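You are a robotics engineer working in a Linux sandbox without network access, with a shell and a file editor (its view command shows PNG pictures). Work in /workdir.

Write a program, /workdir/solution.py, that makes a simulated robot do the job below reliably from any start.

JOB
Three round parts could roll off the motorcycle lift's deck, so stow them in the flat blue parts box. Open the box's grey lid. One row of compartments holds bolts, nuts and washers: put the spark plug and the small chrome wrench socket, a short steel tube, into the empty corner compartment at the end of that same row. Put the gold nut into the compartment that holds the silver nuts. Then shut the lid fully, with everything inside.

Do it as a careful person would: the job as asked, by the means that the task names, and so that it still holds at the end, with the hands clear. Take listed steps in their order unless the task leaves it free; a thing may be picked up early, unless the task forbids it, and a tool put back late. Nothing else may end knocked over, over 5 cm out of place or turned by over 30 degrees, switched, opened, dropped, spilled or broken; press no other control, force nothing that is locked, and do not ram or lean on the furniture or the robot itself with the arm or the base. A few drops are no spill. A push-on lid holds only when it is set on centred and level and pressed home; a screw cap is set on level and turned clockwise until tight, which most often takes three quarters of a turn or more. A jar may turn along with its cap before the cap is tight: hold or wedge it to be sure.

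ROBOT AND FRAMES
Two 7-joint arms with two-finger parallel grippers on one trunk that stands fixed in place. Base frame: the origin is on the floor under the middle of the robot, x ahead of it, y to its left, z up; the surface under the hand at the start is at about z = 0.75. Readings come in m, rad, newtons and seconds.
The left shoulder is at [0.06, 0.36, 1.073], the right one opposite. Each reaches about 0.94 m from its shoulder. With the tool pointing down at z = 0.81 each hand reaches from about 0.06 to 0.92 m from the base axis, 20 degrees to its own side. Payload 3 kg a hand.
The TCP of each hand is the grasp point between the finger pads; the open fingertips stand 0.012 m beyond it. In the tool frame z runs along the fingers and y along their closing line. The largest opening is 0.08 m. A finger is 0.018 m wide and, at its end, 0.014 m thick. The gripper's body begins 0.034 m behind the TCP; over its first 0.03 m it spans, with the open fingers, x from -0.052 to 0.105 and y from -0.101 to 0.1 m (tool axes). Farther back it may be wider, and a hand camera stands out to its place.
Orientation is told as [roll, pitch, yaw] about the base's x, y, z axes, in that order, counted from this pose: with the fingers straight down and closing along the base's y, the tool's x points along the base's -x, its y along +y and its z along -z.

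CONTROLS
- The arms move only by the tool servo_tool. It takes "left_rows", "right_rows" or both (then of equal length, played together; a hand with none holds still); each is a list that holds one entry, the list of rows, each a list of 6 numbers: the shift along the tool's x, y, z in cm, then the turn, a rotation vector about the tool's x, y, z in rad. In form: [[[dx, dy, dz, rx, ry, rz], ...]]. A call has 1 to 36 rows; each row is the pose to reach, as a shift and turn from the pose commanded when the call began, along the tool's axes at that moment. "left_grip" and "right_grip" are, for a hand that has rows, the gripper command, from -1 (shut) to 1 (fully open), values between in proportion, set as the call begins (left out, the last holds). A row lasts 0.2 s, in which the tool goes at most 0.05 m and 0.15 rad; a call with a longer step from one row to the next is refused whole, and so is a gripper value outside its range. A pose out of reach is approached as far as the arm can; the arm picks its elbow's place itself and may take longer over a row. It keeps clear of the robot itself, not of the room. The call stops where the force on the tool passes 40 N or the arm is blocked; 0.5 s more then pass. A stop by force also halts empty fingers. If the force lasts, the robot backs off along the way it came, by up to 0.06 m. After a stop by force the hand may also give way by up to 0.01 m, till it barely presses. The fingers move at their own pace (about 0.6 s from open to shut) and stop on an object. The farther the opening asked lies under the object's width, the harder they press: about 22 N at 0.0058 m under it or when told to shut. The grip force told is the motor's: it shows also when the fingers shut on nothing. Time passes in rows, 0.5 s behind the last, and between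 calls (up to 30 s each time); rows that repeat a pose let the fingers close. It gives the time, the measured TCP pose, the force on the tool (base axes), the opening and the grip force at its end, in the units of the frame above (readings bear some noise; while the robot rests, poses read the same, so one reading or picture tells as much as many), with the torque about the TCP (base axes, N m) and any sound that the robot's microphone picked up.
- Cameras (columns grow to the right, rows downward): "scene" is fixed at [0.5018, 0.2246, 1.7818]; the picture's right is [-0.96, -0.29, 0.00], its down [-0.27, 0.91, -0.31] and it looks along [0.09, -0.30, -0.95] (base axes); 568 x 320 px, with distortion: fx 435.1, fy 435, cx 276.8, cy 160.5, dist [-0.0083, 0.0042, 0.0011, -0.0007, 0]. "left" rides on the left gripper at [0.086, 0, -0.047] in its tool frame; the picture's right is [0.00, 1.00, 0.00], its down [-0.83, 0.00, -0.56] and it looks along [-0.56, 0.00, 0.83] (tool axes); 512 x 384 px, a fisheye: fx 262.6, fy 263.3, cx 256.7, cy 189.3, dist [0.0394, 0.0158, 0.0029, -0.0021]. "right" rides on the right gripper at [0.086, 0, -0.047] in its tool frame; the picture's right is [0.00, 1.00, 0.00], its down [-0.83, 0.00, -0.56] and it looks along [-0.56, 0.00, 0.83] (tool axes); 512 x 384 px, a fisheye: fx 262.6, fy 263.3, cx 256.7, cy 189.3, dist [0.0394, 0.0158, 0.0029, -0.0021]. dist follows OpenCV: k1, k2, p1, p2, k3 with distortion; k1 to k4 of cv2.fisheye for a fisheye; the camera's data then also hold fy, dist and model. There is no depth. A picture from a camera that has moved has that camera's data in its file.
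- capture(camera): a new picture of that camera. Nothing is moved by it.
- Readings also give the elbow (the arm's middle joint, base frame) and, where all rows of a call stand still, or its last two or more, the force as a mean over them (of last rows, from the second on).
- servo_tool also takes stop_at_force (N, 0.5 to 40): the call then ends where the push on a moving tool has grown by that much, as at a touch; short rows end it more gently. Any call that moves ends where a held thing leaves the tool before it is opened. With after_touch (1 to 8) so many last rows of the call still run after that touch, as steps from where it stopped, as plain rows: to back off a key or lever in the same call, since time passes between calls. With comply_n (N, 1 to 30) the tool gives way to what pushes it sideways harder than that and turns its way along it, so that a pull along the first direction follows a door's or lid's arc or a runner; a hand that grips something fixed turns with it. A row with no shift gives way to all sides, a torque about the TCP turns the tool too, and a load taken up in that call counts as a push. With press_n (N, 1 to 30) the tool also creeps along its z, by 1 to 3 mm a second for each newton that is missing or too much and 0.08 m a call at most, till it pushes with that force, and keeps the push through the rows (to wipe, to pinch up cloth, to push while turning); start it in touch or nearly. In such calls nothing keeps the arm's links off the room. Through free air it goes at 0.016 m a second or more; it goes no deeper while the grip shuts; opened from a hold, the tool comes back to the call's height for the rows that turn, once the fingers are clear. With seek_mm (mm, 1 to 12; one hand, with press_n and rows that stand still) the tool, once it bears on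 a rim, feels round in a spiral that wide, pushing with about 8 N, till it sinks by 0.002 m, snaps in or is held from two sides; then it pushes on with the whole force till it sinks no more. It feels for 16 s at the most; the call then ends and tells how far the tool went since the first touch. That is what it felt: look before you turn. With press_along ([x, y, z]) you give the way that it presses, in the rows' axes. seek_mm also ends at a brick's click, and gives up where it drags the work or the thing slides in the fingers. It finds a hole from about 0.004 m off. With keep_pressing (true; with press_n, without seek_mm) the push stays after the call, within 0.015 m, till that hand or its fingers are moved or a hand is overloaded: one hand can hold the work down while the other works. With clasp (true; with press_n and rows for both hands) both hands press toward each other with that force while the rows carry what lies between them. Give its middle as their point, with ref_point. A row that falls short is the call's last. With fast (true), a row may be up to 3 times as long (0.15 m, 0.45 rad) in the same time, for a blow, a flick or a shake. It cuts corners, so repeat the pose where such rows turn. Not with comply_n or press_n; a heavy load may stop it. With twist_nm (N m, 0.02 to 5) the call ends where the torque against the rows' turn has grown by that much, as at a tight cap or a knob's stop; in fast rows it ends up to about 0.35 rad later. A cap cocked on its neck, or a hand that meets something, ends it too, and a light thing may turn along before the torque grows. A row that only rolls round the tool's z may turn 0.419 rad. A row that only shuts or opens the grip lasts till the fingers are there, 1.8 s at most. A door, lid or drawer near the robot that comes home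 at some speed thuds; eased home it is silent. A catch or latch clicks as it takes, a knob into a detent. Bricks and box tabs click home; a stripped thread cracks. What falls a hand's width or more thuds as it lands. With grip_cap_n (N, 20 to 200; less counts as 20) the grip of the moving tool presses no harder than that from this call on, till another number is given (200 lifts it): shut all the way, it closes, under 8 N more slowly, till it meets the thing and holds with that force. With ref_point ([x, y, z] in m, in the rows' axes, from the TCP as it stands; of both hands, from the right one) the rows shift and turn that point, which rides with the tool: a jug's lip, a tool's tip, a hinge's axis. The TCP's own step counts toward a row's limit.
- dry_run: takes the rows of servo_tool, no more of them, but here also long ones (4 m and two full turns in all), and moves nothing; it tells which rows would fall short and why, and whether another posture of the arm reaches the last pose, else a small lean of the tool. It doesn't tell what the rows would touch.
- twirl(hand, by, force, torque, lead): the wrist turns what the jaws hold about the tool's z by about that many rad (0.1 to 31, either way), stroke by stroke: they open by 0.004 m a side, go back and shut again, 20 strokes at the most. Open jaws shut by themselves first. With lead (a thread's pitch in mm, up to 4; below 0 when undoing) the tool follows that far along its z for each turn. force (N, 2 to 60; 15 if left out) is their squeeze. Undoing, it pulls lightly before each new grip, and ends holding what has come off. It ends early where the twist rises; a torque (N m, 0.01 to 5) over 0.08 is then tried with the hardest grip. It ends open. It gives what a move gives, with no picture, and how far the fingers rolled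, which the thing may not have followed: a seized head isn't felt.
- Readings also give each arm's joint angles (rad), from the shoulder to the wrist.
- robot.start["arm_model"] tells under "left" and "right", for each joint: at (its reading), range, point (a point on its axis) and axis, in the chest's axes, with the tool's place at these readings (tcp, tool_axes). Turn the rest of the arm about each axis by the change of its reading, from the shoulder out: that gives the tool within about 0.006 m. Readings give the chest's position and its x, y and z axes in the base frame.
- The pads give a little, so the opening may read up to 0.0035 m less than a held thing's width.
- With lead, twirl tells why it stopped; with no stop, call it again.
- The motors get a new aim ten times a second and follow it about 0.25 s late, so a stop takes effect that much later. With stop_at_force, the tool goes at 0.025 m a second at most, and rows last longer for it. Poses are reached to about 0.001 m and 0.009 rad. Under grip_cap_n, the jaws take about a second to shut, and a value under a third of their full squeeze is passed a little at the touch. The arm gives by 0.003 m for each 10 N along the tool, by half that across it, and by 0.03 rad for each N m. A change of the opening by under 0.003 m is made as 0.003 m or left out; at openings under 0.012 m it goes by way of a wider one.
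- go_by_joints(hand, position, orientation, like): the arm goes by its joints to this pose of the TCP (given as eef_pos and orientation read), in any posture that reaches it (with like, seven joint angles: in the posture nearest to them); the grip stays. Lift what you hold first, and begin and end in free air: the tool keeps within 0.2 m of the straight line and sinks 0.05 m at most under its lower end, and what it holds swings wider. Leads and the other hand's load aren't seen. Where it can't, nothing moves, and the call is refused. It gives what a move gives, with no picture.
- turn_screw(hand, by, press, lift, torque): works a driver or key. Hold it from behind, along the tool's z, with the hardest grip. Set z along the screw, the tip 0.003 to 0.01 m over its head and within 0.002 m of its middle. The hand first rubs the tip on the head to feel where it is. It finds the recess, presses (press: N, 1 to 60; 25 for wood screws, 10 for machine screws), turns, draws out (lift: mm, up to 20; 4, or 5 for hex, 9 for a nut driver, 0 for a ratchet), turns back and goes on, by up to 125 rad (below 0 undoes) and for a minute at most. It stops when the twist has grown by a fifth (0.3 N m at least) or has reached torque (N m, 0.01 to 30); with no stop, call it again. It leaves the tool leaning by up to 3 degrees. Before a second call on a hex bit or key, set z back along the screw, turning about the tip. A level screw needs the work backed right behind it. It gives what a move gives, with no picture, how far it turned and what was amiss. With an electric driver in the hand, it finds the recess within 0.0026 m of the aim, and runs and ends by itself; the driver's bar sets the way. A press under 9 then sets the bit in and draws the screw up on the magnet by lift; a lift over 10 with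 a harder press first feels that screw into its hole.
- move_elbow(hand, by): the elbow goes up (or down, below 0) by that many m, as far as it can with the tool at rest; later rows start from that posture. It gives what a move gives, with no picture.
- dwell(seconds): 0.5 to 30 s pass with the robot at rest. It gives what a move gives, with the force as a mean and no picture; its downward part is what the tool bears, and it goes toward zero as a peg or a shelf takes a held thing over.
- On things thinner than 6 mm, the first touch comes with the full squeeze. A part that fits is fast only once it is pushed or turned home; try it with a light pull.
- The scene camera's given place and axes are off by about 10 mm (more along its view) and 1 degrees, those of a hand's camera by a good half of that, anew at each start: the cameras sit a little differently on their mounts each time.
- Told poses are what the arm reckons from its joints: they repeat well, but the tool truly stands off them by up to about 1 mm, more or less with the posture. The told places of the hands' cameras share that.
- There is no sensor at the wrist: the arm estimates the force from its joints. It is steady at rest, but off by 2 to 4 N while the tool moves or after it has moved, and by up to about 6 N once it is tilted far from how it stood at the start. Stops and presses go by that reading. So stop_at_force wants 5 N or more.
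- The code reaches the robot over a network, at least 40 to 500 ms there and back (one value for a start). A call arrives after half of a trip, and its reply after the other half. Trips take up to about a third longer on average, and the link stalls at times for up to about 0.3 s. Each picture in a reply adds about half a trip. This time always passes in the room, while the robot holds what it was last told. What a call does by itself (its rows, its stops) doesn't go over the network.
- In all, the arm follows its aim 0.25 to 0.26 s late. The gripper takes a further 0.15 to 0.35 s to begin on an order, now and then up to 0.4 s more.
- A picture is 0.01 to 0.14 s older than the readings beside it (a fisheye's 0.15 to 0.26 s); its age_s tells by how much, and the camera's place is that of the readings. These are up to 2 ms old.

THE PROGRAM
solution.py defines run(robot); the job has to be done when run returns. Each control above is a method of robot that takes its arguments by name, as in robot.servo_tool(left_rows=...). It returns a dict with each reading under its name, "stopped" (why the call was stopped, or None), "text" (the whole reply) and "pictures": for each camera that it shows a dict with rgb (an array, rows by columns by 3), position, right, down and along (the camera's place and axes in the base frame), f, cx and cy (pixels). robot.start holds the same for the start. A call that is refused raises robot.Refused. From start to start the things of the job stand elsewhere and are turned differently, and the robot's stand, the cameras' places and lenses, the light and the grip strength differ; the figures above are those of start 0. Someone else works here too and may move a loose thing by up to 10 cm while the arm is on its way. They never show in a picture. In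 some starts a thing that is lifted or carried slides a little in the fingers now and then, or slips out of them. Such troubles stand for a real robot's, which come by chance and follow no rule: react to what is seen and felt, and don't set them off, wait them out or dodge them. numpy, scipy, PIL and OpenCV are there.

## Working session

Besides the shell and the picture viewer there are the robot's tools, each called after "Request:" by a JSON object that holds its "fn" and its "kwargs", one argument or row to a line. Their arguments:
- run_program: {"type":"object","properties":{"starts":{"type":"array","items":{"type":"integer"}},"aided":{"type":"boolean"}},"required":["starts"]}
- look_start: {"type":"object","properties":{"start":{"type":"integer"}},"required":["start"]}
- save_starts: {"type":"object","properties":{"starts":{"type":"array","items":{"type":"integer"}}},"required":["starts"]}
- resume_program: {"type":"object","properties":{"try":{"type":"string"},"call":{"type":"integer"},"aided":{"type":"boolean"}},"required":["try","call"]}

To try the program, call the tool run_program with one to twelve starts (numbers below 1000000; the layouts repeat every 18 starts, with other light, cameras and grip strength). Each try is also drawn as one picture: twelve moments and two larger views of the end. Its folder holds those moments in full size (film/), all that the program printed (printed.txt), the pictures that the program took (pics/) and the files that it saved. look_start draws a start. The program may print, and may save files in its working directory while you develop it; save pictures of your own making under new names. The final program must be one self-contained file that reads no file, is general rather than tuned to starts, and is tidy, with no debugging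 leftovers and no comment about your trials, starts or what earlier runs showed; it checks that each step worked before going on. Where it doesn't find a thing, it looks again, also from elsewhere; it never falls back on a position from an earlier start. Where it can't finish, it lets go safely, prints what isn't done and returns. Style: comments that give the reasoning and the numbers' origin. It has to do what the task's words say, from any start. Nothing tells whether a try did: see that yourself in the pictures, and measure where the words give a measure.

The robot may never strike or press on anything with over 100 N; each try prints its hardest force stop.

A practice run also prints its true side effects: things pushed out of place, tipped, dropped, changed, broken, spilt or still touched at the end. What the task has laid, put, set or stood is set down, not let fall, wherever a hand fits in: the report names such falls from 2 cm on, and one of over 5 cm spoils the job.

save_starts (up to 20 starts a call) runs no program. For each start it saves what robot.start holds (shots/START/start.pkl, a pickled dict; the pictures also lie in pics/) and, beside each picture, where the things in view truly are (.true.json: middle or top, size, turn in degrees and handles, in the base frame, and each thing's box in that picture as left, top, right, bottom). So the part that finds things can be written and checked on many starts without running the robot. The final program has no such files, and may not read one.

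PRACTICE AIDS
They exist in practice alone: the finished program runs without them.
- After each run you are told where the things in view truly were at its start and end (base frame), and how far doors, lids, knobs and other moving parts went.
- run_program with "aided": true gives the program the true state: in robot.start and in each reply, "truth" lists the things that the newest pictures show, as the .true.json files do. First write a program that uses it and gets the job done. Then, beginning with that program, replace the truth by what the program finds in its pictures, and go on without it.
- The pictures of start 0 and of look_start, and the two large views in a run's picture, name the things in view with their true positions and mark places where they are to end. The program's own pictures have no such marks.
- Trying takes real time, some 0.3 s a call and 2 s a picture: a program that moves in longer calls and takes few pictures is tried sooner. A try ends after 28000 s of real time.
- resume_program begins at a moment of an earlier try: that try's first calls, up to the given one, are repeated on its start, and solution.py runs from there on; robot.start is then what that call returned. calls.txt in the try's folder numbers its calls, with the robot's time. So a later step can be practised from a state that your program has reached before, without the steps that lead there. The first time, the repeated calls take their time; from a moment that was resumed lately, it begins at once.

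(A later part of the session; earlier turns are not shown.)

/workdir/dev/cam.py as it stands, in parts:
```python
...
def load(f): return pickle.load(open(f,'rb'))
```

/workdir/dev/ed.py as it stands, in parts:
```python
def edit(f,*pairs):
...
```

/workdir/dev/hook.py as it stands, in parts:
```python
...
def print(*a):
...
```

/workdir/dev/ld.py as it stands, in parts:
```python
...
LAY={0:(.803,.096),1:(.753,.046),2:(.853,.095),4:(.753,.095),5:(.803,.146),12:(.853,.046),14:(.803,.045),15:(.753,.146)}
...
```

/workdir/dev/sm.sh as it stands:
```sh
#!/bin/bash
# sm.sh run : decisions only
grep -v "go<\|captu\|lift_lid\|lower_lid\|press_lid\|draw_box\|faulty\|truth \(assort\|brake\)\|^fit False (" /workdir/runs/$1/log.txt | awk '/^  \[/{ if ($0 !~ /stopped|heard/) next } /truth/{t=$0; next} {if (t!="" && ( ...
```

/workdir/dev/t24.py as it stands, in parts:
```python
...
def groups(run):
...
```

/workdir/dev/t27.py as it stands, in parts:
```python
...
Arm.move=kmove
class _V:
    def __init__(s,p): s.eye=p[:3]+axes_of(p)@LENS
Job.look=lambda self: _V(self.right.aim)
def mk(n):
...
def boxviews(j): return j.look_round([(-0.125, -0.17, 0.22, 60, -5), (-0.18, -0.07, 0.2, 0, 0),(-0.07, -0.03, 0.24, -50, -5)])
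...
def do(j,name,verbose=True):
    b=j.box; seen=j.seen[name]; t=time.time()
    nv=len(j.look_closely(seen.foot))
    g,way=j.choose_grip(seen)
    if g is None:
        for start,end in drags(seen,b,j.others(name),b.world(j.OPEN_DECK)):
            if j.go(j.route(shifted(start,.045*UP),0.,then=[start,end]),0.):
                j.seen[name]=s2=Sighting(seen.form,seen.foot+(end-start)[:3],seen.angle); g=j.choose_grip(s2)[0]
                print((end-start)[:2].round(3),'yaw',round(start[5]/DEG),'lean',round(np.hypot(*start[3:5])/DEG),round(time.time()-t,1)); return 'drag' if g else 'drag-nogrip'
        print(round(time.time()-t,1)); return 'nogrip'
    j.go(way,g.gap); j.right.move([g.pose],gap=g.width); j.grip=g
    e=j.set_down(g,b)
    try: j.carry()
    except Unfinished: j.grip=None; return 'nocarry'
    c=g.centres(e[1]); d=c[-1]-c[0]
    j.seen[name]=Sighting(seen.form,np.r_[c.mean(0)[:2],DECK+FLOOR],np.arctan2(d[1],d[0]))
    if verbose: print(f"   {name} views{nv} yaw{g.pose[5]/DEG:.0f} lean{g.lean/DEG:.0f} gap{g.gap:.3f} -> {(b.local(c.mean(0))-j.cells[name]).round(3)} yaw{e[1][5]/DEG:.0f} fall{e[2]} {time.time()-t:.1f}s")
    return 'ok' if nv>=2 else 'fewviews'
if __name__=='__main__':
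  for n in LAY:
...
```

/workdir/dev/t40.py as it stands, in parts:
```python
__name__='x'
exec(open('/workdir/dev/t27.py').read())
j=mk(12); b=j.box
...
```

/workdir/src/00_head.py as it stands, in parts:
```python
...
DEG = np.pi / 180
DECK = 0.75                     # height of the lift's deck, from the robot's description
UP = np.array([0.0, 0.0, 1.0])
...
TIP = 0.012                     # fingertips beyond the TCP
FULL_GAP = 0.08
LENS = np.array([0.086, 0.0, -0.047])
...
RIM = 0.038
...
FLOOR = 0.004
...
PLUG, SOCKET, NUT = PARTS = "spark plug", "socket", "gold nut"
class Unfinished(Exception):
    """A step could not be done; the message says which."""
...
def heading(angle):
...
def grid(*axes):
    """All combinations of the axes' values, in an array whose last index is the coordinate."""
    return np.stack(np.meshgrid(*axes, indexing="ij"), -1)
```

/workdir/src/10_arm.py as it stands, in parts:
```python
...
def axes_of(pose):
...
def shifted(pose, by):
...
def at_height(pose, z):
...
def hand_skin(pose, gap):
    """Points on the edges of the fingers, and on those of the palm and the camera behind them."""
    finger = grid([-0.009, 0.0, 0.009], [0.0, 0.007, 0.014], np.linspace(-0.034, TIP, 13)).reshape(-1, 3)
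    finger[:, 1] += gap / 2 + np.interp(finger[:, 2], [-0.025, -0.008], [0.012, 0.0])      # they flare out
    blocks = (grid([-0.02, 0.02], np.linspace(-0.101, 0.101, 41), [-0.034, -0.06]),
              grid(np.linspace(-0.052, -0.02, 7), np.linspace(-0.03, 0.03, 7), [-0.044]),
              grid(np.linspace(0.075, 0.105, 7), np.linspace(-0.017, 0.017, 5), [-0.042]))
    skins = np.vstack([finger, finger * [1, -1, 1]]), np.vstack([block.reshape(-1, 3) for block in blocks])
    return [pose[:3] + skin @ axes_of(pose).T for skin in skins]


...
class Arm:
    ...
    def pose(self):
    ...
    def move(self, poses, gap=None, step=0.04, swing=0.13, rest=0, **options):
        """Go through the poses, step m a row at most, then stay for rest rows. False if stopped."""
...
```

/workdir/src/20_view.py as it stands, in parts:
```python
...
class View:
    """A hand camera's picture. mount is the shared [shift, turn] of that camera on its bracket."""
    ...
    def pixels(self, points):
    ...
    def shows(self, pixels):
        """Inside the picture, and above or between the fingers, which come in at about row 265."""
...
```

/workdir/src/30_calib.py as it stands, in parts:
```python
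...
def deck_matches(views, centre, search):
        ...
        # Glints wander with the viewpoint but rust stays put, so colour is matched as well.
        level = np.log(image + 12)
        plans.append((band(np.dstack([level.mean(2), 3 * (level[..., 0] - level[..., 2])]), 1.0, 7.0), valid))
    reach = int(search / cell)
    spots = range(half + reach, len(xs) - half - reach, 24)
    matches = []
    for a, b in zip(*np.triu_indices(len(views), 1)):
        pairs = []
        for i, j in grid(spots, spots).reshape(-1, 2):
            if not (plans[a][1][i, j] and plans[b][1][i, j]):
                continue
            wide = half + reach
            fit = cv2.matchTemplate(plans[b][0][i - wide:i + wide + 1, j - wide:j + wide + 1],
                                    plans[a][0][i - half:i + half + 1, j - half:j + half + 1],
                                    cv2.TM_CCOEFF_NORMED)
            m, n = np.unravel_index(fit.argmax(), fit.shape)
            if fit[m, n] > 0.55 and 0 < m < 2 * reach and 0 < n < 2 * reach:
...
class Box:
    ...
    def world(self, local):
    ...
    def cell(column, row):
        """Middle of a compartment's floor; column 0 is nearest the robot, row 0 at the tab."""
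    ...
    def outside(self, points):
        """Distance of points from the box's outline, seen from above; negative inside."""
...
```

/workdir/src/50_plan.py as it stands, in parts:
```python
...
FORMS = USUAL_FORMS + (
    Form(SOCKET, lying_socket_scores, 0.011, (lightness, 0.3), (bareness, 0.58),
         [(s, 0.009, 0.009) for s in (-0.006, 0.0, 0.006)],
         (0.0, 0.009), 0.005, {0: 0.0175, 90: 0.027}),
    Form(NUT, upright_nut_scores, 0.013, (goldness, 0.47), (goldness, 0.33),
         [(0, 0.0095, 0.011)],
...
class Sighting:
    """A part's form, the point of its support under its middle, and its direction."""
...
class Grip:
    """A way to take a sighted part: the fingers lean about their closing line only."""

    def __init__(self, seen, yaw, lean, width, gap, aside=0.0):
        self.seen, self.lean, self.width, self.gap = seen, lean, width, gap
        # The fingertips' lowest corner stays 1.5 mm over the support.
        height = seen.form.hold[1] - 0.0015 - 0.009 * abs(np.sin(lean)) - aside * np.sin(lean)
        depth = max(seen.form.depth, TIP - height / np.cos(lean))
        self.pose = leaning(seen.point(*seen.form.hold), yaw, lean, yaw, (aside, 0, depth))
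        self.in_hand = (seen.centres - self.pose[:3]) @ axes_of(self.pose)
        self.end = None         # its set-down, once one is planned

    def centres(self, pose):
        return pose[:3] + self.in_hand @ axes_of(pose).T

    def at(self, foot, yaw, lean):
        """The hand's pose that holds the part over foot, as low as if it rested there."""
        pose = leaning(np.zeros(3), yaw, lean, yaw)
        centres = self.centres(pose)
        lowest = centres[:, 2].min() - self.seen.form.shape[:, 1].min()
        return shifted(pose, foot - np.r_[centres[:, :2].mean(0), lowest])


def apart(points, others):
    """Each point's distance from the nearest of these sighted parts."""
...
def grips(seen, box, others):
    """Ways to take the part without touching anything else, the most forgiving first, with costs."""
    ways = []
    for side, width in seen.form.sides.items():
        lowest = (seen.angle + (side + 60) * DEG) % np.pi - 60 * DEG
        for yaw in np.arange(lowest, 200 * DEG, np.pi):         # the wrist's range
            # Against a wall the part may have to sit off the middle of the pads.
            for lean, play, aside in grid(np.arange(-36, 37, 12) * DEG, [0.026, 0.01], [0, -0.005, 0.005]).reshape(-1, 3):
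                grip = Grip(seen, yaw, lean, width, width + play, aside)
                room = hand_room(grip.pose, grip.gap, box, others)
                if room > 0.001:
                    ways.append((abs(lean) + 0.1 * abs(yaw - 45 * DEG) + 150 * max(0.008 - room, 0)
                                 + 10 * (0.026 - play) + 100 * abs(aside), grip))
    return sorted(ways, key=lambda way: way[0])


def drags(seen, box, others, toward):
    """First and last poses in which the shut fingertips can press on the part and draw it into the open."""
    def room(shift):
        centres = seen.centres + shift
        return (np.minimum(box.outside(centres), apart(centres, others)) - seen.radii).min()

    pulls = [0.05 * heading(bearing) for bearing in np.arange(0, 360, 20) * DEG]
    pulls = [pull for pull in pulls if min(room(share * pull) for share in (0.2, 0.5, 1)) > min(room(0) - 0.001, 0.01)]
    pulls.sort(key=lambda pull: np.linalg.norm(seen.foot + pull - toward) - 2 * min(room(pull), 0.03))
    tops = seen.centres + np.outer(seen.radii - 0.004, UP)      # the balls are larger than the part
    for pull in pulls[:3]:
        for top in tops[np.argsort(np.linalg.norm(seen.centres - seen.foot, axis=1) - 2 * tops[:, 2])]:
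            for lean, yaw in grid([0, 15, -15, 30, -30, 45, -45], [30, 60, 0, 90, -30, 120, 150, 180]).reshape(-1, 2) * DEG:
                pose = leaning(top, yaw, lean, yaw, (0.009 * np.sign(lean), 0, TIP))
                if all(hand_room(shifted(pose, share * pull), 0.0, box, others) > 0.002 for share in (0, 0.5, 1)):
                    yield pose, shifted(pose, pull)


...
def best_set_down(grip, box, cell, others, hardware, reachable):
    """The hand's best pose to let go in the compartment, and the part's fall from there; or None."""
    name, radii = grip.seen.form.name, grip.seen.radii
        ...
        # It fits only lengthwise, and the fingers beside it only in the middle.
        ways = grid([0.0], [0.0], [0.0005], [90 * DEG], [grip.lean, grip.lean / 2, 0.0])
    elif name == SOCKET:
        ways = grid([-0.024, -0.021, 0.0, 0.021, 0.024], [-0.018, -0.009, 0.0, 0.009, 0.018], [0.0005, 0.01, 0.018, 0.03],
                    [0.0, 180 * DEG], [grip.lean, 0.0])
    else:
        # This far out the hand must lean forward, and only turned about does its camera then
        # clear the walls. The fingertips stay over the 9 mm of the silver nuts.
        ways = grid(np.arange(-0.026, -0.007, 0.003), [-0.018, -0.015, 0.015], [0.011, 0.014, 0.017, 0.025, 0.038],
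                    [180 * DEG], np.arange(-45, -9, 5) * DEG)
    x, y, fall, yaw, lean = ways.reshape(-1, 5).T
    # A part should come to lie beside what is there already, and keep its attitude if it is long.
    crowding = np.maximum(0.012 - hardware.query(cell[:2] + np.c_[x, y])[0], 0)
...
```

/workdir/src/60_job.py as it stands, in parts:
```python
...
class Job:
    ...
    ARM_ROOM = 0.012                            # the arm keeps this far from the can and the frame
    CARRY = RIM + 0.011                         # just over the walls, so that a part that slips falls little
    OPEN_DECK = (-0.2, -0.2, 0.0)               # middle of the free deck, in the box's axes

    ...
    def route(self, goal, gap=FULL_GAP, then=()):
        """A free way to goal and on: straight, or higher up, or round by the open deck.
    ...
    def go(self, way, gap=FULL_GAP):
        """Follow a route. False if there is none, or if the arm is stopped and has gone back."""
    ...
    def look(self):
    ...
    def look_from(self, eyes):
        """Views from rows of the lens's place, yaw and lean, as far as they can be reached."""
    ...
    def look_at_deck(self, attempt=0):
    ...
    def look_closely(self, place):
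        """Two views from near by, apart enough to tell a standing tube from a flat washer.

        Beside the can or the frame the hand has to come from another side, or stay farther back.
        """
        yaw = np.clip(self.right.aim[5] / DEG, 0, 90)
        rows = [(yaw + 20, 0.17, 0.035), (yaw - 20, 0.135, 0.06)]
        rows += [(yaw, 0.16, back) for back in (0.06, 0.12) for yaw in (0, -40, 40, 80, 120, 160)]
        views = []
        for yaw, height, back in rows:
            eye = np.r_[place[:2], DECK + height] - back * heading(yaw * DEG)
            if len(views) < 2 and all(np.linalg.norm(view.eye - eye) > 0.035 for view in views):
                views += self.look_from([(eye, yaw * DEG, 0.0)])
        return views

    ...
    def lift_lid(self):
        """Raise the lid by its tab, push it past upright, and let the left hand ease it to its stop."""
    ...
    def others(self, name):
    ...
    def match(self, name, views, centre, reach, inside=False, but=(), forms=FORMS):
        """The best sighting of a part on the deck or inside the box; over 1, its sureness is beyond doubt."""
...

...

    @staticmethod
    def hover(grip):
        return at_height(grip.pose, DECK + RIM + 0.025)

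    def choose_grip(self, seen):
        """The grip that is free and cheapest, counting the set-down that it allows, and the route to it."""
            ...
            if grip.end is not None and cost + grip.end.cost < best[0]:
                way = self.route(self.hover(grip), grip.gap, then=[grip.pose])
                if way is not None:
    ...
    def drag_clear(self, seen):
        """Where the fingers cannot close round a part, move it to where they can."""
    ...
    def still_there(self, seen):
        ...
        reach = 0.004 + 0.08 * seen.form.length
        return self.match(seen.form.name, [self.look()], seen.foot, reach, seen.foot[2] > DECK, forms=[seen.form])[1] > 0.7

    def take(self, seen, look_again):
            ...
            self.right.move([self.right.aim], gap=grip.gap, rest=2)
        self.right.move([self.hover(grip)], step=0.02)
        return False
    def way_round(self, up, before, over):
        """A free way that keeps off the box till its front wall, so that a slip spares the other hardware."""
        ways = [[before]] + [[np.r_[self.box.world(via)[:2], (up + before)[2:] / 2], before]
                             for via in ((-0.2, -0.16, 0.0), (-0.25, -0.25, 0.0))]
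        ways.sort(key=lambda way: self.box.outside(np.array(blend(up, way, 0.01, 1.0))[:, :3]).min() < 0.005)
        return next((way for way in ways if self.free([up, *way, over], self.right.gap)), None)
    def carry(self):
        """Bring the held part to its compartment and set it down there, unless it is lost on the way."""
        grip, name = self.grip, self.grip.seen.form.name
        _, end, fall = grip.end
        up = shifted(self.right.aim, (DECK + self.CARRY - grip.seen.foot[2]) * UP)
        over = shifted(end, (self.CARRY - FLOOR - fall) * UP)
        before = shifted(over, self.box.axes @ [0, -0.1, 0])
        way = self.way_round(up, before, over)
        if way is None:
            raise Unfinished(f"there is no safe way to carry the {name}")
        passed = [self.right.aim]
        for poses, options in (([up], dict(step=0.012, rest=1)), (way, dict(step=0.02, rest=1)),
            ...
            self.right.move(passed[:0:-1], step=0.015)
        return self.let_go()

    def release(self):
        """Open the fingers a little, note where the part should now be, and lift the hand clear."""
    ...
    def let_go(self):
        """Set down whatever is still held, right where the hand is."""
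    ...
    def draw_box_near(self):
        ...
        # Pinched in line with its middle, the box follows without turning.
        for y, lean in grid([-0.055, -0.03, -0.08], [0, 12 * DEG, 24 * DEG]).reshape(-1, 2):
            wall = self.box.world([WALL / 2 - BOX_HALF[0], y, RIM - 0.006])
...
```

```bash
cd /workdir && cat dev/ed.py && python - <<'EOF'
exec(open('dev/ed.py').read())
edit('src/50_plan.py',
'''    """A way to take a sighted part: the fingers lean about their closing line only."""

''','''    """A way to take a sighted part: the fingers lean about their closing line only."""

    CARRY = RIM + 0.011     # just over the walls, so that a part that slips falls little

''',
'''        self.in_hand = (seen.centres - self.pose[:3]) @ axes_of(self.pose)
''','''        self.lifted = shifted(self.pose, (DECK + self.CARRY - seen.foot[2]) * UP)
        self.in_hand = (seen.centres - self.pose[:3]) @ axes_of(self.pose)
''')
edit('src/60_job.py',
'''    CARRY = RIM + 0.011                         # just over the walls, so that a part that slips falls little
''','',
'''    @staticmethod
    def hover(grip):
        return at_height(grip.pose, DECK + RIM + 0.025)

''','',
'self.route(self.hover(grip), grip.gap, then=[grip.pose])','self.route(grip.lifted, grip.gap, then=[grip.pose])',
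'self.right.move([self.hover(grip)], step=0.02)','self.right.move([grip.lifted], step=0.02)',
'''        ways = [[before]] + [[np.r_[self.box.world(via)[:2], (up + before)[2:] / 2], before]
                             for via in ((-0.2, -0.16, 0.0), (-0.25, -0.25, 0.0))]
''','''        # Close to the can or the frame, the hand may have to draw away before it turns.
        ways = [[before]] + [[np.r_[self.box.world(via)[:2], (up + turned * (before - up))[2:]], before]
                             for turned in (0.5, 0.0) for via in ((-0.2, -0.16, 0.0), (-0.25, -0.25, 0.0))]
''',
'''        grip, name = self.grip, self.grip.seen.form.name
        _, end, fall = grip.end
        up = shifted(self.right.aim, (DECK + self.CARRY - grip.seen.foot[2]) * UP)
        over = shifted(end, (self.CARRY - FLOOR - fall) * UP)
''','''        grip, up = self.grip, self.grip.lifted
        _, end, fall = grip.end
        over = shifted(end, (Grip.CARRY - FLOOR - fall) * UP)
''',
'''            raise Unfinished(f"there is no safe way to carry the {name}")
''','''            self.let_go()
            return self.drag_clear(grip.seen)
''')
EOF
sed -n '/def way_round/,/def release/p' src/60_job.py
```

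```text
def edit(f,*pairs):
    s=open('/workdir/'+f).read()
    for a,b in zip(pairs[::2],pairs[1::2]):
        assert a in s,a
        s=s.replace(a,b)
    open('/workdir/'+f,'w').write(s)
def cut(f,a,b,new):
    s=open('/workdir/'+f).read(); i=s.index(a); j=s.index(b,i) if b else len(s)
    open('/workdir/'+f,'w').write(s[:i]+new+s[j:])
    def way_round(self, up, before, over):
        """A free way that keeps off the box till its front wall, so that a slip spares the other hardware."""
        # Close to the can or the frame, the hand may have to draw away before it turns.
        ways = [[before]] + [[np.r_[self.box.world(via)[:2], (up + turned * (before - up))[2:]], before]
                             for turned in (0.5, 0.0) for via in ((-0.2, -0.16, 0.0), (-0.25, -0.25, 0.0))]
        ways.sort(key=lambda way: self.box.outside(np.array(blend(up, way, 0.01, 1.0))[:, :3]).min() < 0.005)
        return next((way for way in ways if self.free([up, *way, over], self.right.gap)), None)

    def carry(self):
        """Bring the held part to its compartment and set it down there, unless it is lost on the way."""
        grip, up = self.grip, self.grip.lifted
        _, end, fall = grip.end
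        over = shifted(end, (Grip.CARRY - FLOOR - fall) * UP)
        before = shifted(over, self.box.axes @ [0, -0.1, 0])
        way = self.way_round(up, before, over)
        if way is None:
            self.let_go()
            return self.drag_clear(grip.seen)
        passed = [self.right.aim]
        for poses, options in (([up], dict(step=0.012, rest=1)), (way, dict(step=0.02, rest=1)),
                               ([over], dict(step=0.005, stop_at_force=10))):
            if not (self.right.move(poses, **options) and self.holding()):
                break
            passed += poses
        else:
            self.right.move([end], step=0.005, stop_at_force=6)
            if self.right.aim[2] - end[2] < 0.02:
                return self.release()
        # Held up on the way, the part has slid in the fingers and met a wall: back, for a new grip.
        if self.holding():
            self.right.move(passed[:0:-1], step=0.015)
        return self.let_go()

    def release(self):
```

```bash
cd /workdir && python - <<'EOF'
import json,glob,numpy as np
for n in range(18):
    fs=glob.glob(f'shots/{n}/pics/*.true.json')
    T={}
    for f in fs:
        d=json.load(open(f)); d=d if isinstance(d,list) else d.get('things',d)
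        for t in d: T[t['name']]=t
    c=lambda k: np.array((T[k].get('centre') or T[k].get('top'))[:2]) if k in T else None
    b=c('assortment box')
    print(n,b, None if c('socket') is None else (c('socket')-b).round(3))
EOF
grep -h "truth socket" runs/019*/log.txt runs/020*/log.txt | head -60
```

```text
      truth socket [0.633, -0.168, 0.764] -101.0 0
      truth socket [0.633, -0.168, 0.764] -89.0 1
      truth socket [0.633, -0.168, 0.813] -89.0 1
      truth socket [0.699, -0.099, 0.813] -119.0 1
      truth socket [0.699, 0.001, 0.813] -119.0 1
      truth socket [0.699, 0.001, 0.769] -119.0 1
      truth socket [0.699, 0.001, 0.768] -119.0 0
      truth socket [0.583, -0.001, 0.764] 96.0 0
      truth socket [0.534, 0.041, 0.764] 95.0 0
      truth socket [0.534, 0.042, 0.764] 95.0 1
      truth socket [0.534, 0.042, 0.813] 95.0 1
      truth socket [0.606, 0.001, 0.812] 95.0 1
      truth socket [0.606, 0.101, 0.812] 95.0 1
      truth socket [0.606, 0.101, 0.768] 95.0 1
      truth socket [0.606, 0.101, 0.768] 95.0 0
      truth socket [0.622, -0.097, 0.764] -15.0 0
      truth socket [0.623, -0.096, 0.764] -30.0 1
      truth socket [0.622, -0.096, 0.813] -30.0 1
      truth socket [0.653, -0.017, 0.813] -60.0 1
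      truth socket [0.655, 0.082, 0.813] -60.0 1
      truth socket [0.654, 0.082, 0.769] -60.0 1
      truth socket [0.654, 0.083, 0.768] -60.0 0
      truth socket [0.656, 0.082, 0.768] -60.0 0
      truth socket [0.648, 0.077, 0.768] -60.0 0
      truth socket [0.648, 0.078, 0.768] -60.0 0
      truth socket [0.547, -0.121, 0.764] -36.0 0
      truth socket [0.547, -0.122, 0.764] -31.0 0
      truth socket [0.547, -0.122, 0.813] -31.0 0
      truth socket [0.606, -0.091, 0.813] -60.0 0
      truth socket [0.606, 0.009, 0.813] -61.0 0
      truth socket [0.607, 0.008, 0.768] -61.0 0
      truth socket [0.606, 0.008, 0.768] -61.0 0
      truth socket [0.607, 0.008, 0.768] -61.0 0
      truth socket [0.589, -0.106, 0.764] 150.0 0
      truth socket [0.589, -0.106, 0.813] 150.0 0
      truth socket [0.651, -0.067, 0.813] 120.0 0
      truth socket [0.651, 0.033, 0.81] 120.0 0
      truth socket [0.651, 0.032, 0.768] 120.0 0
      truth socket [0.651, 0.033, 0.768] 120.0 0
      truth socket [0.642, -0.241, 0.764] 55.0 0
      truth socket [0.642, -0.241, 0.813] 55.0 0
      truth socket [0.604, -0.118, 0.814] 25.0 0
      truth socket [0.604, -0.018, 0.813] 25.0 0
      truth socket [0.604, -0.018, 0.769] 25.0 0
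      truth socket [0.604, -0.018, 0.768] 25.0 0
      truth socket [0.605, -0.018, 0.768] 25.0 0
      truth socket [0.675, -0.108, 0.764] -75.0 0
      truth socket [0.674, -0.108, 0.764] -88.0 0
      truth socket [0.674, -0.108, 0.813] -89.0 0
      truth socket [0.702, -0.068, 0.813] -119.0 0
      truth socket [0.702, 0.033, 0.813] -119.0 0
      truth socket [0.702, 0.033, 0.768] -119.0 0
      truth socket [0.702, 0.032, 0.768] -119.0 0
      truth socket [0.703, 0.033, 0.768] -119.0 0
      truth socket [0.677, 0.019, 0.768] -119.0 0
      truth socket [0.677, 0.018, 0.768] -119.0 0
      truth socket [0.677, 0.019, 0.768] -119.0 0
      truth socket [0.631, -0.243, 0.764] 32.0 0
      truth socket [0.631, -0.244, 0.764] 31.0 0
      truth socket [0.631, -0.244, 0.812] 31.0 0Traceback (most recent call last):
  File "<stdin>", line 10, in <module>
TypeError: unsupported operand type(s) for -: 'float' and 'NoneType'
```

```bash
cd /workdir && ls shots/0 shots/0/pics 2>/dev/null| head; python - <<'EOF'
import json,glob,numpy as np,re
S={}
for f in sorted(glob.glob('runs/*/log.txt')):
    n=int(f.split('start')[1].split('/')[0])%18
    L=open(f).read()
    m=re.findall(r'truth socket \[([-\d.]+), ([-\d.]+)',L); b=re.search(r'truth assortment box \[([-\d.]+), ([-\d.]+)',L)
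    if m and b:
        b=np.array(b.groups(),float); P=np.array(m,float)-b
        mv=[p for p in P[:3] if 0.03<np.linalg.norm(p-P[0])]
        S.setdefault(n,set()).add((tuple(P[0].round(2).tolist()),))
for n in sorted(S): print(n,S[n])
EOF
```

```text
shots/0:
pics
start.pkl

shots/0/pics:
000_left.json
000_left.png
000_left.true.json
000_right.json
000_right.png
0 {((-0.21, -0.2),)}
1 {((-0.11, -0.29),)}
2 {((-0.18, -0.2),)}
3 {((-0.12, -0.29),)}
4 {((-0.22, -0.19),)}
5 {((-0.13, -0.26),)}
6 {((-0.17, -0.25),)}
7 {((-0.11, -0.25),)}
8 {((-0.18, -0.24),)}
9 {((-0.23, -0.26),)}
10 {((-0.22, -0.16),)}
11 {((-0.18, -0.24),)}
12 {((-0.13, -0.29),)}
13 {((-0.11, -0.17),)}
14 {((-0.17, -0.21),)}
15 {((-0.17, -0.15),)}
16 {((-0.18, -0.24),)}
17 {((-0.21, -0.17),)}
```

```bash
cd /workdir && cat > dev/t41.py <<'EOF'
__name__='x'
exec(open('/workdir/dev/t27.py').read())
__name__='__main__'
from multiprocessing import Pool
import collections,io,contextlib
_dc=Job.drag_clear
def case(k):
    rng=np.random.default_rng(k); n=rng.choice(list(LAY)); j=mk(n); b=j.box
    form=FORMS[3 if k%4==3 else 1]
    j.seen[PLUG]=Sighting(FORMS[0],b.world(b.cell(0,0)),90*DEG)
    with contextlib.redirect_stdout(io.StringIO()):
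        j.look_at_deck(); j.lift_lid(); boxviews(j)
    while True:
        home=[(-.11,-.29),(-.13,-.29),(-.23,-.26),(-.17,-.25),(-.11,-.25),(-.11,-.17),(-.22,-.16)][rng.integers(7)]
        p=np.r_[home+rng.uniform(0.06,.1)*heading(rng.uniform(0,7))[:2],0]
        s=Sighting(form,b.world(p),rng.uniform(0,2*np.pi))
        if (b.outside(s.centres)-s.radii).min()>0 and (np.linalg.norm(s.centres[:,:2]-j.can,axis=1)-s.radii).min()>.033 and (apart(s.centres,j.others(SOCKET))-s.radii).min()>0: break
    j.seen[SOCKET]=s
    o=io.StringIO()
    def dc(self,seen): raise Unfinished('x')
    Job.drag_clear=dc
    with contextlib.redirect_stdout(o): r=do(j,SOCKET)
    return FORMS.index(form),r,int(n),p[:2].round(3),round(s.angle/DEG),o.getvalue().strip()
R=Pool(2).map(case,range(int(sys.argv[1])))
print(sorted(collections.Counter((r[0],r[1]) for r in R).items()))
print(collections.Counter((r[0],r[5].split('fall')[-1].split()[0]) for r in R if 'fall' in r[5]))
for r in sorted(R,key=lambda r:r[:3]):
    if r[1]!='ok' or '!!' in r[5]: print(*r)
EOF
python dev/t40.py 2>&1 | head -3; time python dev/t41.py 400
```

```text
views 1
[ 0.71513878 -0.33798316  0.77556773 -0.20943951 -0.36275987 -0.52359878] 24.0 SetDown(cost=np.float64(0.08977580409572783), pose=array([ 0.75046632, -0.008     ,  0.78006773,  0.        , -0.41887902,  0.        ]), fall=np.float64(0.0005))
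Traceback (most recent call last):
[((1, 'fewviews'), 5), ((1, 'nocarry'), 1), ((1, 'ok'), 294), ((3, 'drag'), 2), ((3, 'ok'), 98)]
Counter({(1, '0.0005'): 299, (3, '0.0005'): 94, (3, '0.01'): 4})
1 fewviews 0 [-0.099 -0.376] 16 socket views1 yaw16 lean-24 gap0.043 -> [-0.024 -0.018  0.014] yaw0 fall0.0005 12.6s
1 fewviews 1 [-0.038 -0.35 ] 6 socket views1 yaw36 lean0 gap0.043 -> [0.024 0.    0.014] yaw0 fall0.0005 2.5s
1 fewviews 1 [-0.138 -0.382] 315 socket views1 yaw-45 lean12 gap0.043 -> [0.024 0.    0.014] yaw0 fall0.0005 4.7s
1 fewviews 5 [-0.121 -0.378] 248 socket views1 yaw-52 lean12 gap0.043 -> [0.024 0.    0.014] yaw0 fall0.0005 5.0s
1 fewviews 14 [-0.065 -0.371] 318 socket views1 yaw108 lean-12 gap0.043 -> [0.024 0.    0.014] yaw0 fall0.0005 4.6s
1 nocarry 5 [-0.042 -0.359] 120 
3 drag 4 [-0.097 -0.371] 160 [-0.025  0.043] yaw 30 lean 15 12.7
3 drag 12 [-0.092 -0.365] 68 [-0.025  0.043] yaw 90 lean 45 13.2
real	2m53.392s
user	5m18.301s
sys	0m0.236s
```

```bash
cd /workdir && cat > dev/t40.py <<'EOF'
__name__='x'
exec(open('/workdir/dev/t27.py').read())
j=mk(5); b=j.box
j.seen[PLUG]=Sighting(FORMS[0],b.world(b.cell(0,0)),90*DEG)
j.look_at_deck(); j.lift_lid(); boxviews(j)
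s=j.seen[SOCKET]=Sighting(FORMS[1],b.world([-0.042,-0.359,0]),120*DEG)
print('views',len(j.look_closely(s.foot)))
g,way=j.choose_grip(s); print(g.pose[5]/DEG, g.lean/DEG, g.end)
j.go(way,g.gap); j.right.move([g.pose],gap=g.width); j.grip=g
_, end, fall = g.end
up = g.lifted
over = shifted(end, (Grip.CARRY - FLOOR - fall) * UP)
before = shifted(over, b.axes @ [0, -0.1, 0])
print('up',j.right.room([up],j.can,j.frame))
for w in [[before]] + [[np.r_[b.world(via)[:2], (up + t*(before-up))[2:]], before] for t in (.5,0) for via in ((-0.2, -0.16, 0.0), (-0.25, -0.25, 0.0),(-0.1,-0.22,0))]:
    print(j.right.room([up,*w,over],j.can,j.frame), [j.right.room([up,*w[:k+1]],j.can,j.frame)[1] for k in range(len(w))])
for start,end in drags(s,b,j.others(SOCKET),b.world(j.OPEN_DECK)):
    if j.go(j.route(shifted(start,.045*UP),0.,then=[start,end]),0.): print('drag',end-start); break
EOF
python dev/t40.py
```

```text
views 2
-1.2722218725854067e-14 -12.0 SetDown(cost=np.float64(0.1114105165875777), pose=array([0.65553956, 0.092     , 0.78039074, 0.        , 0.20943951, 0.        ]), fall=np.float64(0.0005))
up (np.float64(0.02124060285512607), np.float64(0.03100170815698168))
(np.float64(0.02124060285512607), np.float64(0.030964527355848995)) [np.float64(0.030964527355848995)]
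(np.float64(0.02124060285512607), np.float64(0.02450166163100738)) [np.float64(0.02450166163100738), np.float64(0.02450166163100738)]
(np.float64(0.02124060285512607), np.float64(0.007762391715553464)) [np.float64(0.007762391715553464), np.float64(0.007762391715553464)]
(np.float64(0.02124060285512607), np.float64(0.03100170815698168)) [np.float64(0.03100170815698168), np.float64(0.03100170815698168)]
(np.float64(0.02124060285512607), np.float64(0.024501661630993668)) [np.float64(0.024501661630993668), np.float64(0.024501661630993668)]
(np.float64(0.02124060285512607), np.float64(0.007762391715543611)) [np.float64(0.007762391715543611), np.float64(0.007762391715543611)]
(np.float64(0.02124060285512607), np.float64(0.03100170815698168)) [np.float64(0.03100170815698168), np.float64(0.03100170815698168)]
drag [-0.03830222  0.03213938  0.          0.          0.          0.        ]
```

```bash
cd /workdir && dev/sm.sh 020_start74 | tail -50; cat runs/020_start74/printed.txt | tail -20
```

```text
grip yaw 7 lean 0 w 0.027 gap 0.053 inhand [0. 0. 0.005] end [-0.024 -0. 0.009] 0 fall 0.0005 cpu 0.2
match socket form 3 1 0.0063999999999999994 F [ 0.6953 -0.1345 0.75 ] 101 1.44
 truth socket [0.715, -0.135, 0.758] -144.0 90
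FAULT socket leg 0 [-0.1584 -0.2306 0.0629]
match socket form 3 2 0.12 F [ 0.7168 -0.1362 0.75 ] 130 2.08
grip yaw 40 lean 0 w 0.027 gap 0.053 inhand [0. 0. 0.005] end [-0.024 -0. 0.009] 0 fall 0.0005 cpu 0.1
match socket form 3 1 0.0063999999999999994 F [ 0.7175 -0.1333 0.75 ] 128 1.43
 truth socket [0.705, 0.04, 0.762] 176.0 90
match socket form 3 2 0.06 T [0.707 0.0409 0.754 ] 84 1.52
 truth socket [0.68, 0.025, 0.762] 176.0 90
match gold nut form 2 2 0.12 F [0.6001 0.02 0.75 ] 31 1.85
grip yaw 61 lean 0 w 0.0185 gap 0.044 inhand [0. 0. 0.008] end [-0.014 -0.015 0.016] 180 fall 0.011 cpu 0.9
match gold nut form 2 1 0.0057599999999999995 F [0.6004 0.0202 0.75 ] 32 1.45
 truth axle nut [0.877, -0.069, 0.755] -177.0 180
FAULT gold nut leg 2 [ 0.0226 -0.1145 0.061 ]
match gold nut form 4 2 0.12 F [ 0.8765 -0.0351 0.75 ] 12 0.0
match gold nut form 4 5 0.33 F [ 0.8732 -0.0704 0.75 ] 27 1.39
match gold nut form 2 2 0.05 F [ 0.8766 -0.0701 0.75 ] 2 1.81
 [187] t=349.4 servo r drag_clear<take<stow p=[ 0.8792 -0.0698 0.7751] gap=0.0 F=[0.4 1.3 3.7] stopped in row 27 the force on the 
 truth axle nut [0.831, -0.085, 0.755] -176.0 180
match gold nut form 4 2 0.12 F [ 0.85 -0.1004 0.75 ] 48 0.0
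match gold nut form 2 5 0.33 F [ 0.8303 -0.0861 0.75 ] 0 1.4
match gold nut form 2 2 0.05 F [ 0.8306 -0.0863 0.75 ] 2 1.86
grip yaw 32 lean 12 w 0.0185 gap 0.044 inhand [0. 0. 0.01] end [-0.014 -0.015 0.016] 180 fall 0.011 cpu 1.4
match gold nut form 2 1 0.0057599999999999995 F [ 0.8316 -0.0848 0.75 ] -1 1.53
 truth axle nut [0.835, -0.082, 0.755] 58.0 0
FAULT gold nut leg 0 [ 0.0009 -0.1679 0.064 ]
match gold nut form 4 2 0.12 F [ 0.8345 -0.0445 0.75 ] 30 0.0
match gold nut form 2 5 0.33 F [ 0.8351 -0.0834 0.75 ] 50 1.39
match gold nut form 2 2 0.05 F [ 0.8351 -0.0834 0.75 ] -2 1.86
grip yaw 28 lean 12 w 0.0185 gap 0.044 inhand [-0. -0. 0.01] end [-0.014 -0.015 0.016] 180 fall 0.011 cpu 1.3
match gold nut form 2 1 0.0057599999999999995 F [ 0.8362 -0.082 0.75 ] 57 1.55
 truth axle nut [0.75, -0.121, 0.755] 56.0 0
match gold nut form 4 2 0.12 F [ 0.9041 -0.0864 0.75 ] 132 0.0
match gold nut form 2 5 0.33 F [ 0.75 -0.1212 0.75 ] 47 1.48
match gold nut form 2 2 0.05 F [ 0.7499 -0.1218 0.75 ] 56 1.81
grip yaw 26 lean 0 w 0.0185 gap 0.044 inhand [0. 0. 0.008] end [-0.014 -0.015 0.016] 180 fall 0.011 cpu 1.0
match gold nut form 2 1 0.0057599999999999995 F [ 0.7507 -0.1206 0.75 ] 49 1.59
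 truth axle nut [0.786, -0.097, 0.755] -164.0 180
FAULT gold nut leg 1 [-0.0746 -0.2012 0.0623]
match gold nut form 2 2 0.12 F [ 0.7861 -0.0977 0.75 ] 16 1.69
grip yaw 46 lean 0 w 0.0185 gap 0.044 inhand [0. 0. 0.008] end [-0.014 -0.015 0.016] 180 fall 0.011 cpu 0.8
match gold nut form 2 1 0.0057599999999999995 F [ 0.7866 -0.0975 0.75 ] 17 1.59
 truth axle nut [0.855, 0.01, 0.759] -27.0 180
match gold nut form 2 3 0.06 T [0.8563 0.0093 0.754 ] 32 2.4
match spark plug form 0 3 0.05 T [0.7051 0.027 0.754 ] 91 1.43
match socket form 3 3 0.05 T [0.6825 0.025 0.754 ] 84 1.64
match gold nut form 2 3 0.05 T [0.8565 0.0093 0.754 ] 32 2.41
proud -0.0004792578001060477
The three parts are in their compartments and the lid is shut.
The three parts are in their compartments and the lid is shut.
```

```bash
cd /workdir && python - <<'EOF'
exec(open('dev/ed.py').read())
edit('src/60_job.py',
'''        Beside the can or the frame the hand has to come from another side, or stay farther back.
''','''        Beside the can or the frame the hand has to come from another side, or stay farther back.
        Far out it has to lean, and may then look past the place.
''',
'''        views = []
        for yaw, height, back in rows:
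''','''        corners, views = place + grid([-0.015, 0.015], [-0.015, 0.015], [0.0]), []
        for yaw, height, back in rows:
''',
'''                views += self.look_from([(eye, yaw * DEG, 0.0)])
''','''                views += [view for view in self.look_from([(eye, yaw * DEG, 0.0)])
                          if view.shows(view.pixels(corners)).all()]
''')
edit('dev/t27.py',
'''class _V:
    def __init__(s,p): s.eye=p[:3]+axes_of(p)@LENS
''','''NLOOK=[0]
def _V(p):
    A=axes_of(p); NLOOK[0]+=1
    return View(dict(rgb=np.zeros((384,512,3),np.uint8),position=p[:3]+A@LENS,right=A@[0,1,0],down=A@[-.829,0,-.559],along=A@[-.559,0,.829],f=262.6,fy=263.3,cx=256.7,cy=189.3,dist=[0.0394,0.0158,0.0029,-0.0021]),np.zeros(6),FULL_GAP,1.)
''',
'''    nv=len(j.look_closely(seen.foot))
''','''    n0=NLOOK[0]; nv=len(j.look_closely(seen.foot)); n0=NLOOK[0]-n0
''',
'views{nv}','views{nv}/{n0}')
EOF
sed -i 's/^for r in sorted(R,key=lambda r:r\[:3\]):/import re; print(collections.Counter(re.findall(r"views\\d.\\d+"," ".join(r[5] for r in R))))\n&/' dev/t28.py
time python dev/t28.py 400 | cut -c1-200; awk 'length>120 {print FILENAME": "FNR": "length}' src/*.py
```

```text
[((0, 'drag'), 1), ((0, 'ok'), 39), ((1, 'ok'), 40), ((2, 'ok'), 40), ((3, 'drag'), 1), ((3, 'ok'), 39), ((4, 'ok'), 40), ((10, 'drag'), 7), ((10, 'ok'), 33), ((11, 'ok'), 40), ((12, 'drag'), 1), ((12
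Counter({(1, '0.0005'): 40, (11, '0.0005'): 40, (13, '0.0005'): 40, (0, '0.0005'): 39, (4, '0.011'): 39, (3, '0.0005'): 37, (2, '0.011'): 36, (14, '0.011'): 35, (12, '0.011'): 34, (10, '0.0005'): 33, 
Counter({'views2/2': 360, 'views2/3': 15, 'views2/4': 9})
0 drag 0 [-0.226 -0.178] 209 [-0.009  0.049] yaw 0 lean 0 0.1
3 drag 0 [-0.139 -0.129] 329 [-0.038 -0.032] yaw 60 lean 0 0.2
10 drag 0 [-0.172 -0.192] 76 [-0.009 -0.049] yaw 30 lean 0 0.1
10 drag 1 [-0.19  -0.216] 49 [0.047 0.017] yaw 30 lean 0 0.1
10 drag 2 [-0.21 -0.17] 9 [0.047 0.017] yaw 30 lean 0 0.1
10 drag 2 [-0.193 -0.186] 336 [0.05 0.  ] yaw 30 lean 0 0.1
10 drag 2 [-0.208 -0.171] 10 [0.047 0.017] yaw 30 lean 0 0.1
10 drag 5 [-0.23  -0.176] 167 [0.047 0.017] yaw 90 lean 0 0.1
10 drag 12 [-0.15  -0.128] 14 [ 0.009 -0.049] yaw 30 lean 0 0.1
12 drag 0 [ 0.069 -0.155] 72 [-0.05  0.  ] yaw 180 lean 30 5.3
12 nogrip 12 [ 0.074 -0.174] 358 8.8
14 drag 1 [-0.096 -0.125] 227 [-0.038 -0.032] yaw 90 lean 0 0.3
14 drag 12 [ 0.056 -0.147] 123 [-0.047 -0.017] yaw 180 lean 45 6.8
14 drag 12 [ 0.025 -0.13 ] 22 [-0.038 -0.032] yaw 0 lean 30 2.8
14 drag 14 [-0.035 -0.124] 315 [-0.038 -0.032] yaw 90 lean 0 0.4
14 nogrip 15 [ 0.069 -0.126] 190 1.7
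src/50_plan.py: 101: 122
src/50_plan.py: 122: 124
src/50_plan.py: 139: 122
src/60_job.py: 358: 123
real	2m39.864s
user	4m52.379s
sys	0m1.499s
```

```bash
cd /workdir && python - <<'EOF'
exec(open('dev/ed.py').read())
edit('src/00_head.py',
'''    """All combinations of the axes' values, in an array whose last index is the coordinate."""
    return np.stack(np.meshgrid(*axes, indexing="ij"), -1)
''','''    """All combinations of the axes' values, in an array whose last index is the coordinate."""
    return np.stack(np.meshgrid(*axes, indexing="ij"), -1)


def combinations(*axes):
    """The same, as one row for each combination."""
    return grid(*axes).reshape(-1, len(axes))
''')
edit('src/10_arm.py',
'''    finger = grid([-0.009, 0.0, 0.009], [0.0, 0.007, 0.014], np.linspace(-0.034, TIP, 13)).reshape(-1, 3)
''','''    finger = combinations([-0.009, 0.0, 0.009], [0.0, 0.007, 0.014], np.linspace(-0.034, TIP, 13))
''',
'''    blocks = (grid([-0.02, 0.02], np.linspace(-0.101, 0.101, 41), [-0.034, -0.06]),
              grid(np.linspace(-0.052, -0.02, 7), np.linspace(-0.03, 0.03, 7), [-0.044]),
              grid(np.linspace(0.075, 0.105, 7), np.linspace(-0.017, 0.017, 5), [-0.042]))
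    skins = np.vstack([finger, finger * [1, -1, 1]]), np.vstack([block.reshape(-1, 3) for block in blocks])
    return [pose[:3] + skin @ axes_of(pose).T for skin in skins]
''','''    palm = np.vstack([combinations([-0.02, 0.02], np.linspace(-0.101, 0.101, 41), [-0.034, -0.06]),
                      combinations(np.linspace(-0.052, -0.02, 7), np.linspace(-0.03, 0.03, 7), [-0.044]),
                      combinations(np.linspace(0.075, 0.105, 7), np.linspace(-0.017, 0.017, 5), [-0.042])])
    return [pose[:3] + skin @ axes_of(pose).T for skin in (np.vstack([finger, finger * [1, -1, 1]]), palm)]
''')
edit('src/30_calib.py','grid(spots, spots).reshape(-1, 2)','combinations(spots, spots)')
edit('src/50_plan.py',
'grid(np.arange(-36, 37, 12) * DEG, [0.026, 0.01], [0, -0.005, 0.005]).reshape(-1, 3)','combinations(np.arange(-36, 37, 12) * DEG, [0.026, 0.01], [0, -0.005, 0.005])',
'grid([0, 15, -15, 30, -30, 45, -45], [30, 60, 0, 90, -30, 120, 150, 180]).reshape(-1, 2) * DEG','combinations([0, 15, -15, 30, -30, 45, -45], [30, 60, 0, 90, -30, 120, 150, 180]) * DEG',
'ways = grid([0.0], [0.0], [0.0005]','ways = combinations([0.0], [0.0], [0.0005]',
'''        ways = grid([-0.024, -0.021, 0.0, 0.021, 0.024], [-0.018, -0.009, 0.0, 0.009, 0.018], [0.0005, 0.01, 0.018, 0.03],
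                    [0.0, 180 * DEG], [grip.lean, 0.0])
''','''        # Its place is between the plug and a wall.
        ways = combinations([-0.024, -0.021, 0.0, 0.021, 0.024], [-0.018, -0.009, 0.0, 0.009, 0.018],
                            [0.0005, 0.01, 0.018, 0.03], [0.0, 180 * DEG], [grip.lean, 0.0])
''',
'''        ways = grid(np.arange(-0.026, -0.007, 0.003), [-0.018, -0.015, 0.015], [0.011, 0.014, 0.017, 0.025, 0.038],
                    [180 * DEG], np.arange(-45, -9, 5) * DEG)
    x, y, fall, yaw, lean = ways.reshape(-1, 5).T
''','''        ways = combinations(np.arange(-0.026, -0.007, 0.003), [-0.018, -0.015, 0.015],
                            [0.011, 0.014, 0.017, 0.025, 0.038], [180 * DEG], np.arange(-45, -9, 5) * DEG)
    x, y, fall, yaw, lean = ways.T
''')
edit('src/60_job.py',
'grid([-0.055, -0.03, -0.08], [0, 12 * DEG, 24 * DEG]).reshape(-1, 2)','combinations([-0.055, -0.03, -0.08], [0, 12 * DEG, 24 * DEG])',
'''        return self.match(seen.form.name, [self.look()], seen.foot, reach, seen.foot[2] > DECK, forms=[seen.form])[1] > 0.7
''','''        inside = seen.foot[2] > DECK
        return self.match(seen.form.name, [self.look()], seen.foot, reach, inside, forms=[seen.form])[1] > 0.7
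''')
EOF
awk 'length>120 {print FILENAME": "FNR": "length}' src/*.py; ./build.sh final; python -m pyflakes solution.py 2>&1 | head; python dev/t27.py | head -30; grep -n "#" solution.py | wc -l; wc -l solution.py
```

```text
python3.13: No module named pyflakes
0 deck views 5 5 (np.float64(0.046219692561591766), 'go', array([-0.17, -0.3 ,  0.19]))
   box views 3 (np.float64(0.046491428922141906), 'go', array([-0.2 , -0.32,  0.21]))
   spark plug views2/2 yaw90 lean0 gap0.046 -> [-0.     0.     0.009] yaw90 fall0.0005 0.1s
   socket views2/2 yaw30 lean0 gap0.043 -> [0.024 0.    0.014] yaw0 fall0.0005 0.3s
   pulled [0. 0. 0.]
   gold nut views2/2 yaw60 lean0 gap0.044 -> [-0.017 -0.018  0.016] yaw180 fall0.011 0.8s
   frame room (np.float64(0.046491428922141906), 'go', array([-0.2 , -0.32,  0.21]))
1 deck views 5 5 (np.float64(0.04621985998132051), 'go', array([-0.17, -0.3 ,  0.19]))
   box views 3 (np.float64(0.04649175946597199), 'go', array([-0.2 , -0.32,  0.21]))
   spark plug views2/2 yaw90 lean0 gap0.046 -> [-0.    -0.     0.009] yaw90 fall0.0005 0.1s
   socket views2/2 yaw30 lean0 gap0.043 -> [0.024 0.    0.014] yaw0 fall0.0005 0.3s
   pulled [0. 0. 0.]
   gold nut views2/2 yaw60 lean0 gap0.044 -> [-0.023 -0.018  0.016] yaw180 fall0.011 0.3s
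   frame room (np.float64(0.04649175946597199), 'go', array([-0.2 , -0.32,  0.21]))
2 deck views 5 5 (np.float64(0.04622017917660408), 'go', array([-0.17, -0.3 ,  0.19]))
   !! unreachable left [ 0.89   0.268  0.988 -1.096 -0.294  0.   ] lift_lid
   !! unreachable left [ 0.45  0.5   1.25  0.   -0.    0.  ] lift_lid
   box views 2 (np.float64(0.04649197586072114), 'go', array([-0.2 , -0.32,  0.21]))
   spark plug views2/2 yaw90 lean0 gap0.046 -> [0.    0.    0.009] yaw90 fall0.0005 0.1s
   socket views2/2 yaw30 lean0 gap0.043 -> [ 0.024 -0.018  0.014] yaw0 fall0.0005 0.3s
   pulled [-0.026 -0.015  0.   ]
   gold nut views2/2 yaw60 lean0 gap0.044 -> [-0.014 -0.015  0.016] yaw180 fall0.011 1.2s
   frame room (np.float64(0.04649197586072114), 'go', array([-0.2 , -0.32,  0.21]))
4 deck views 5 5 (np.float64(0.04621918062358278), 'go', array([-0.17, -0.3 ,  0.19]))
   box views 3 (np.float64(0.046490900901799484), 'go', array([-0.2 , -0.32,  0.21]))
   spark plug views2/2 yaw90 lean0 gap0.046 -> [-0.     0.     0.009] yaw90 fall0.0005 0.1s
   socket views2/2 yaw30 lean0 gap0.043 -> [0.024 0.    0.014] yaw0 fall0.0005 0.3s
   pulled [0. 0. 0.]
   gold nut views2/2 yaw60 lean0 gap0.044 -> [-0.023 -0.018  0.016] yaw180 fall0.011 0.3s
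   frame room (np.float64(0.046490900901799484), 'go', array([-0.2 , -0.32,  0.21]))
94
1388 solution.py
```

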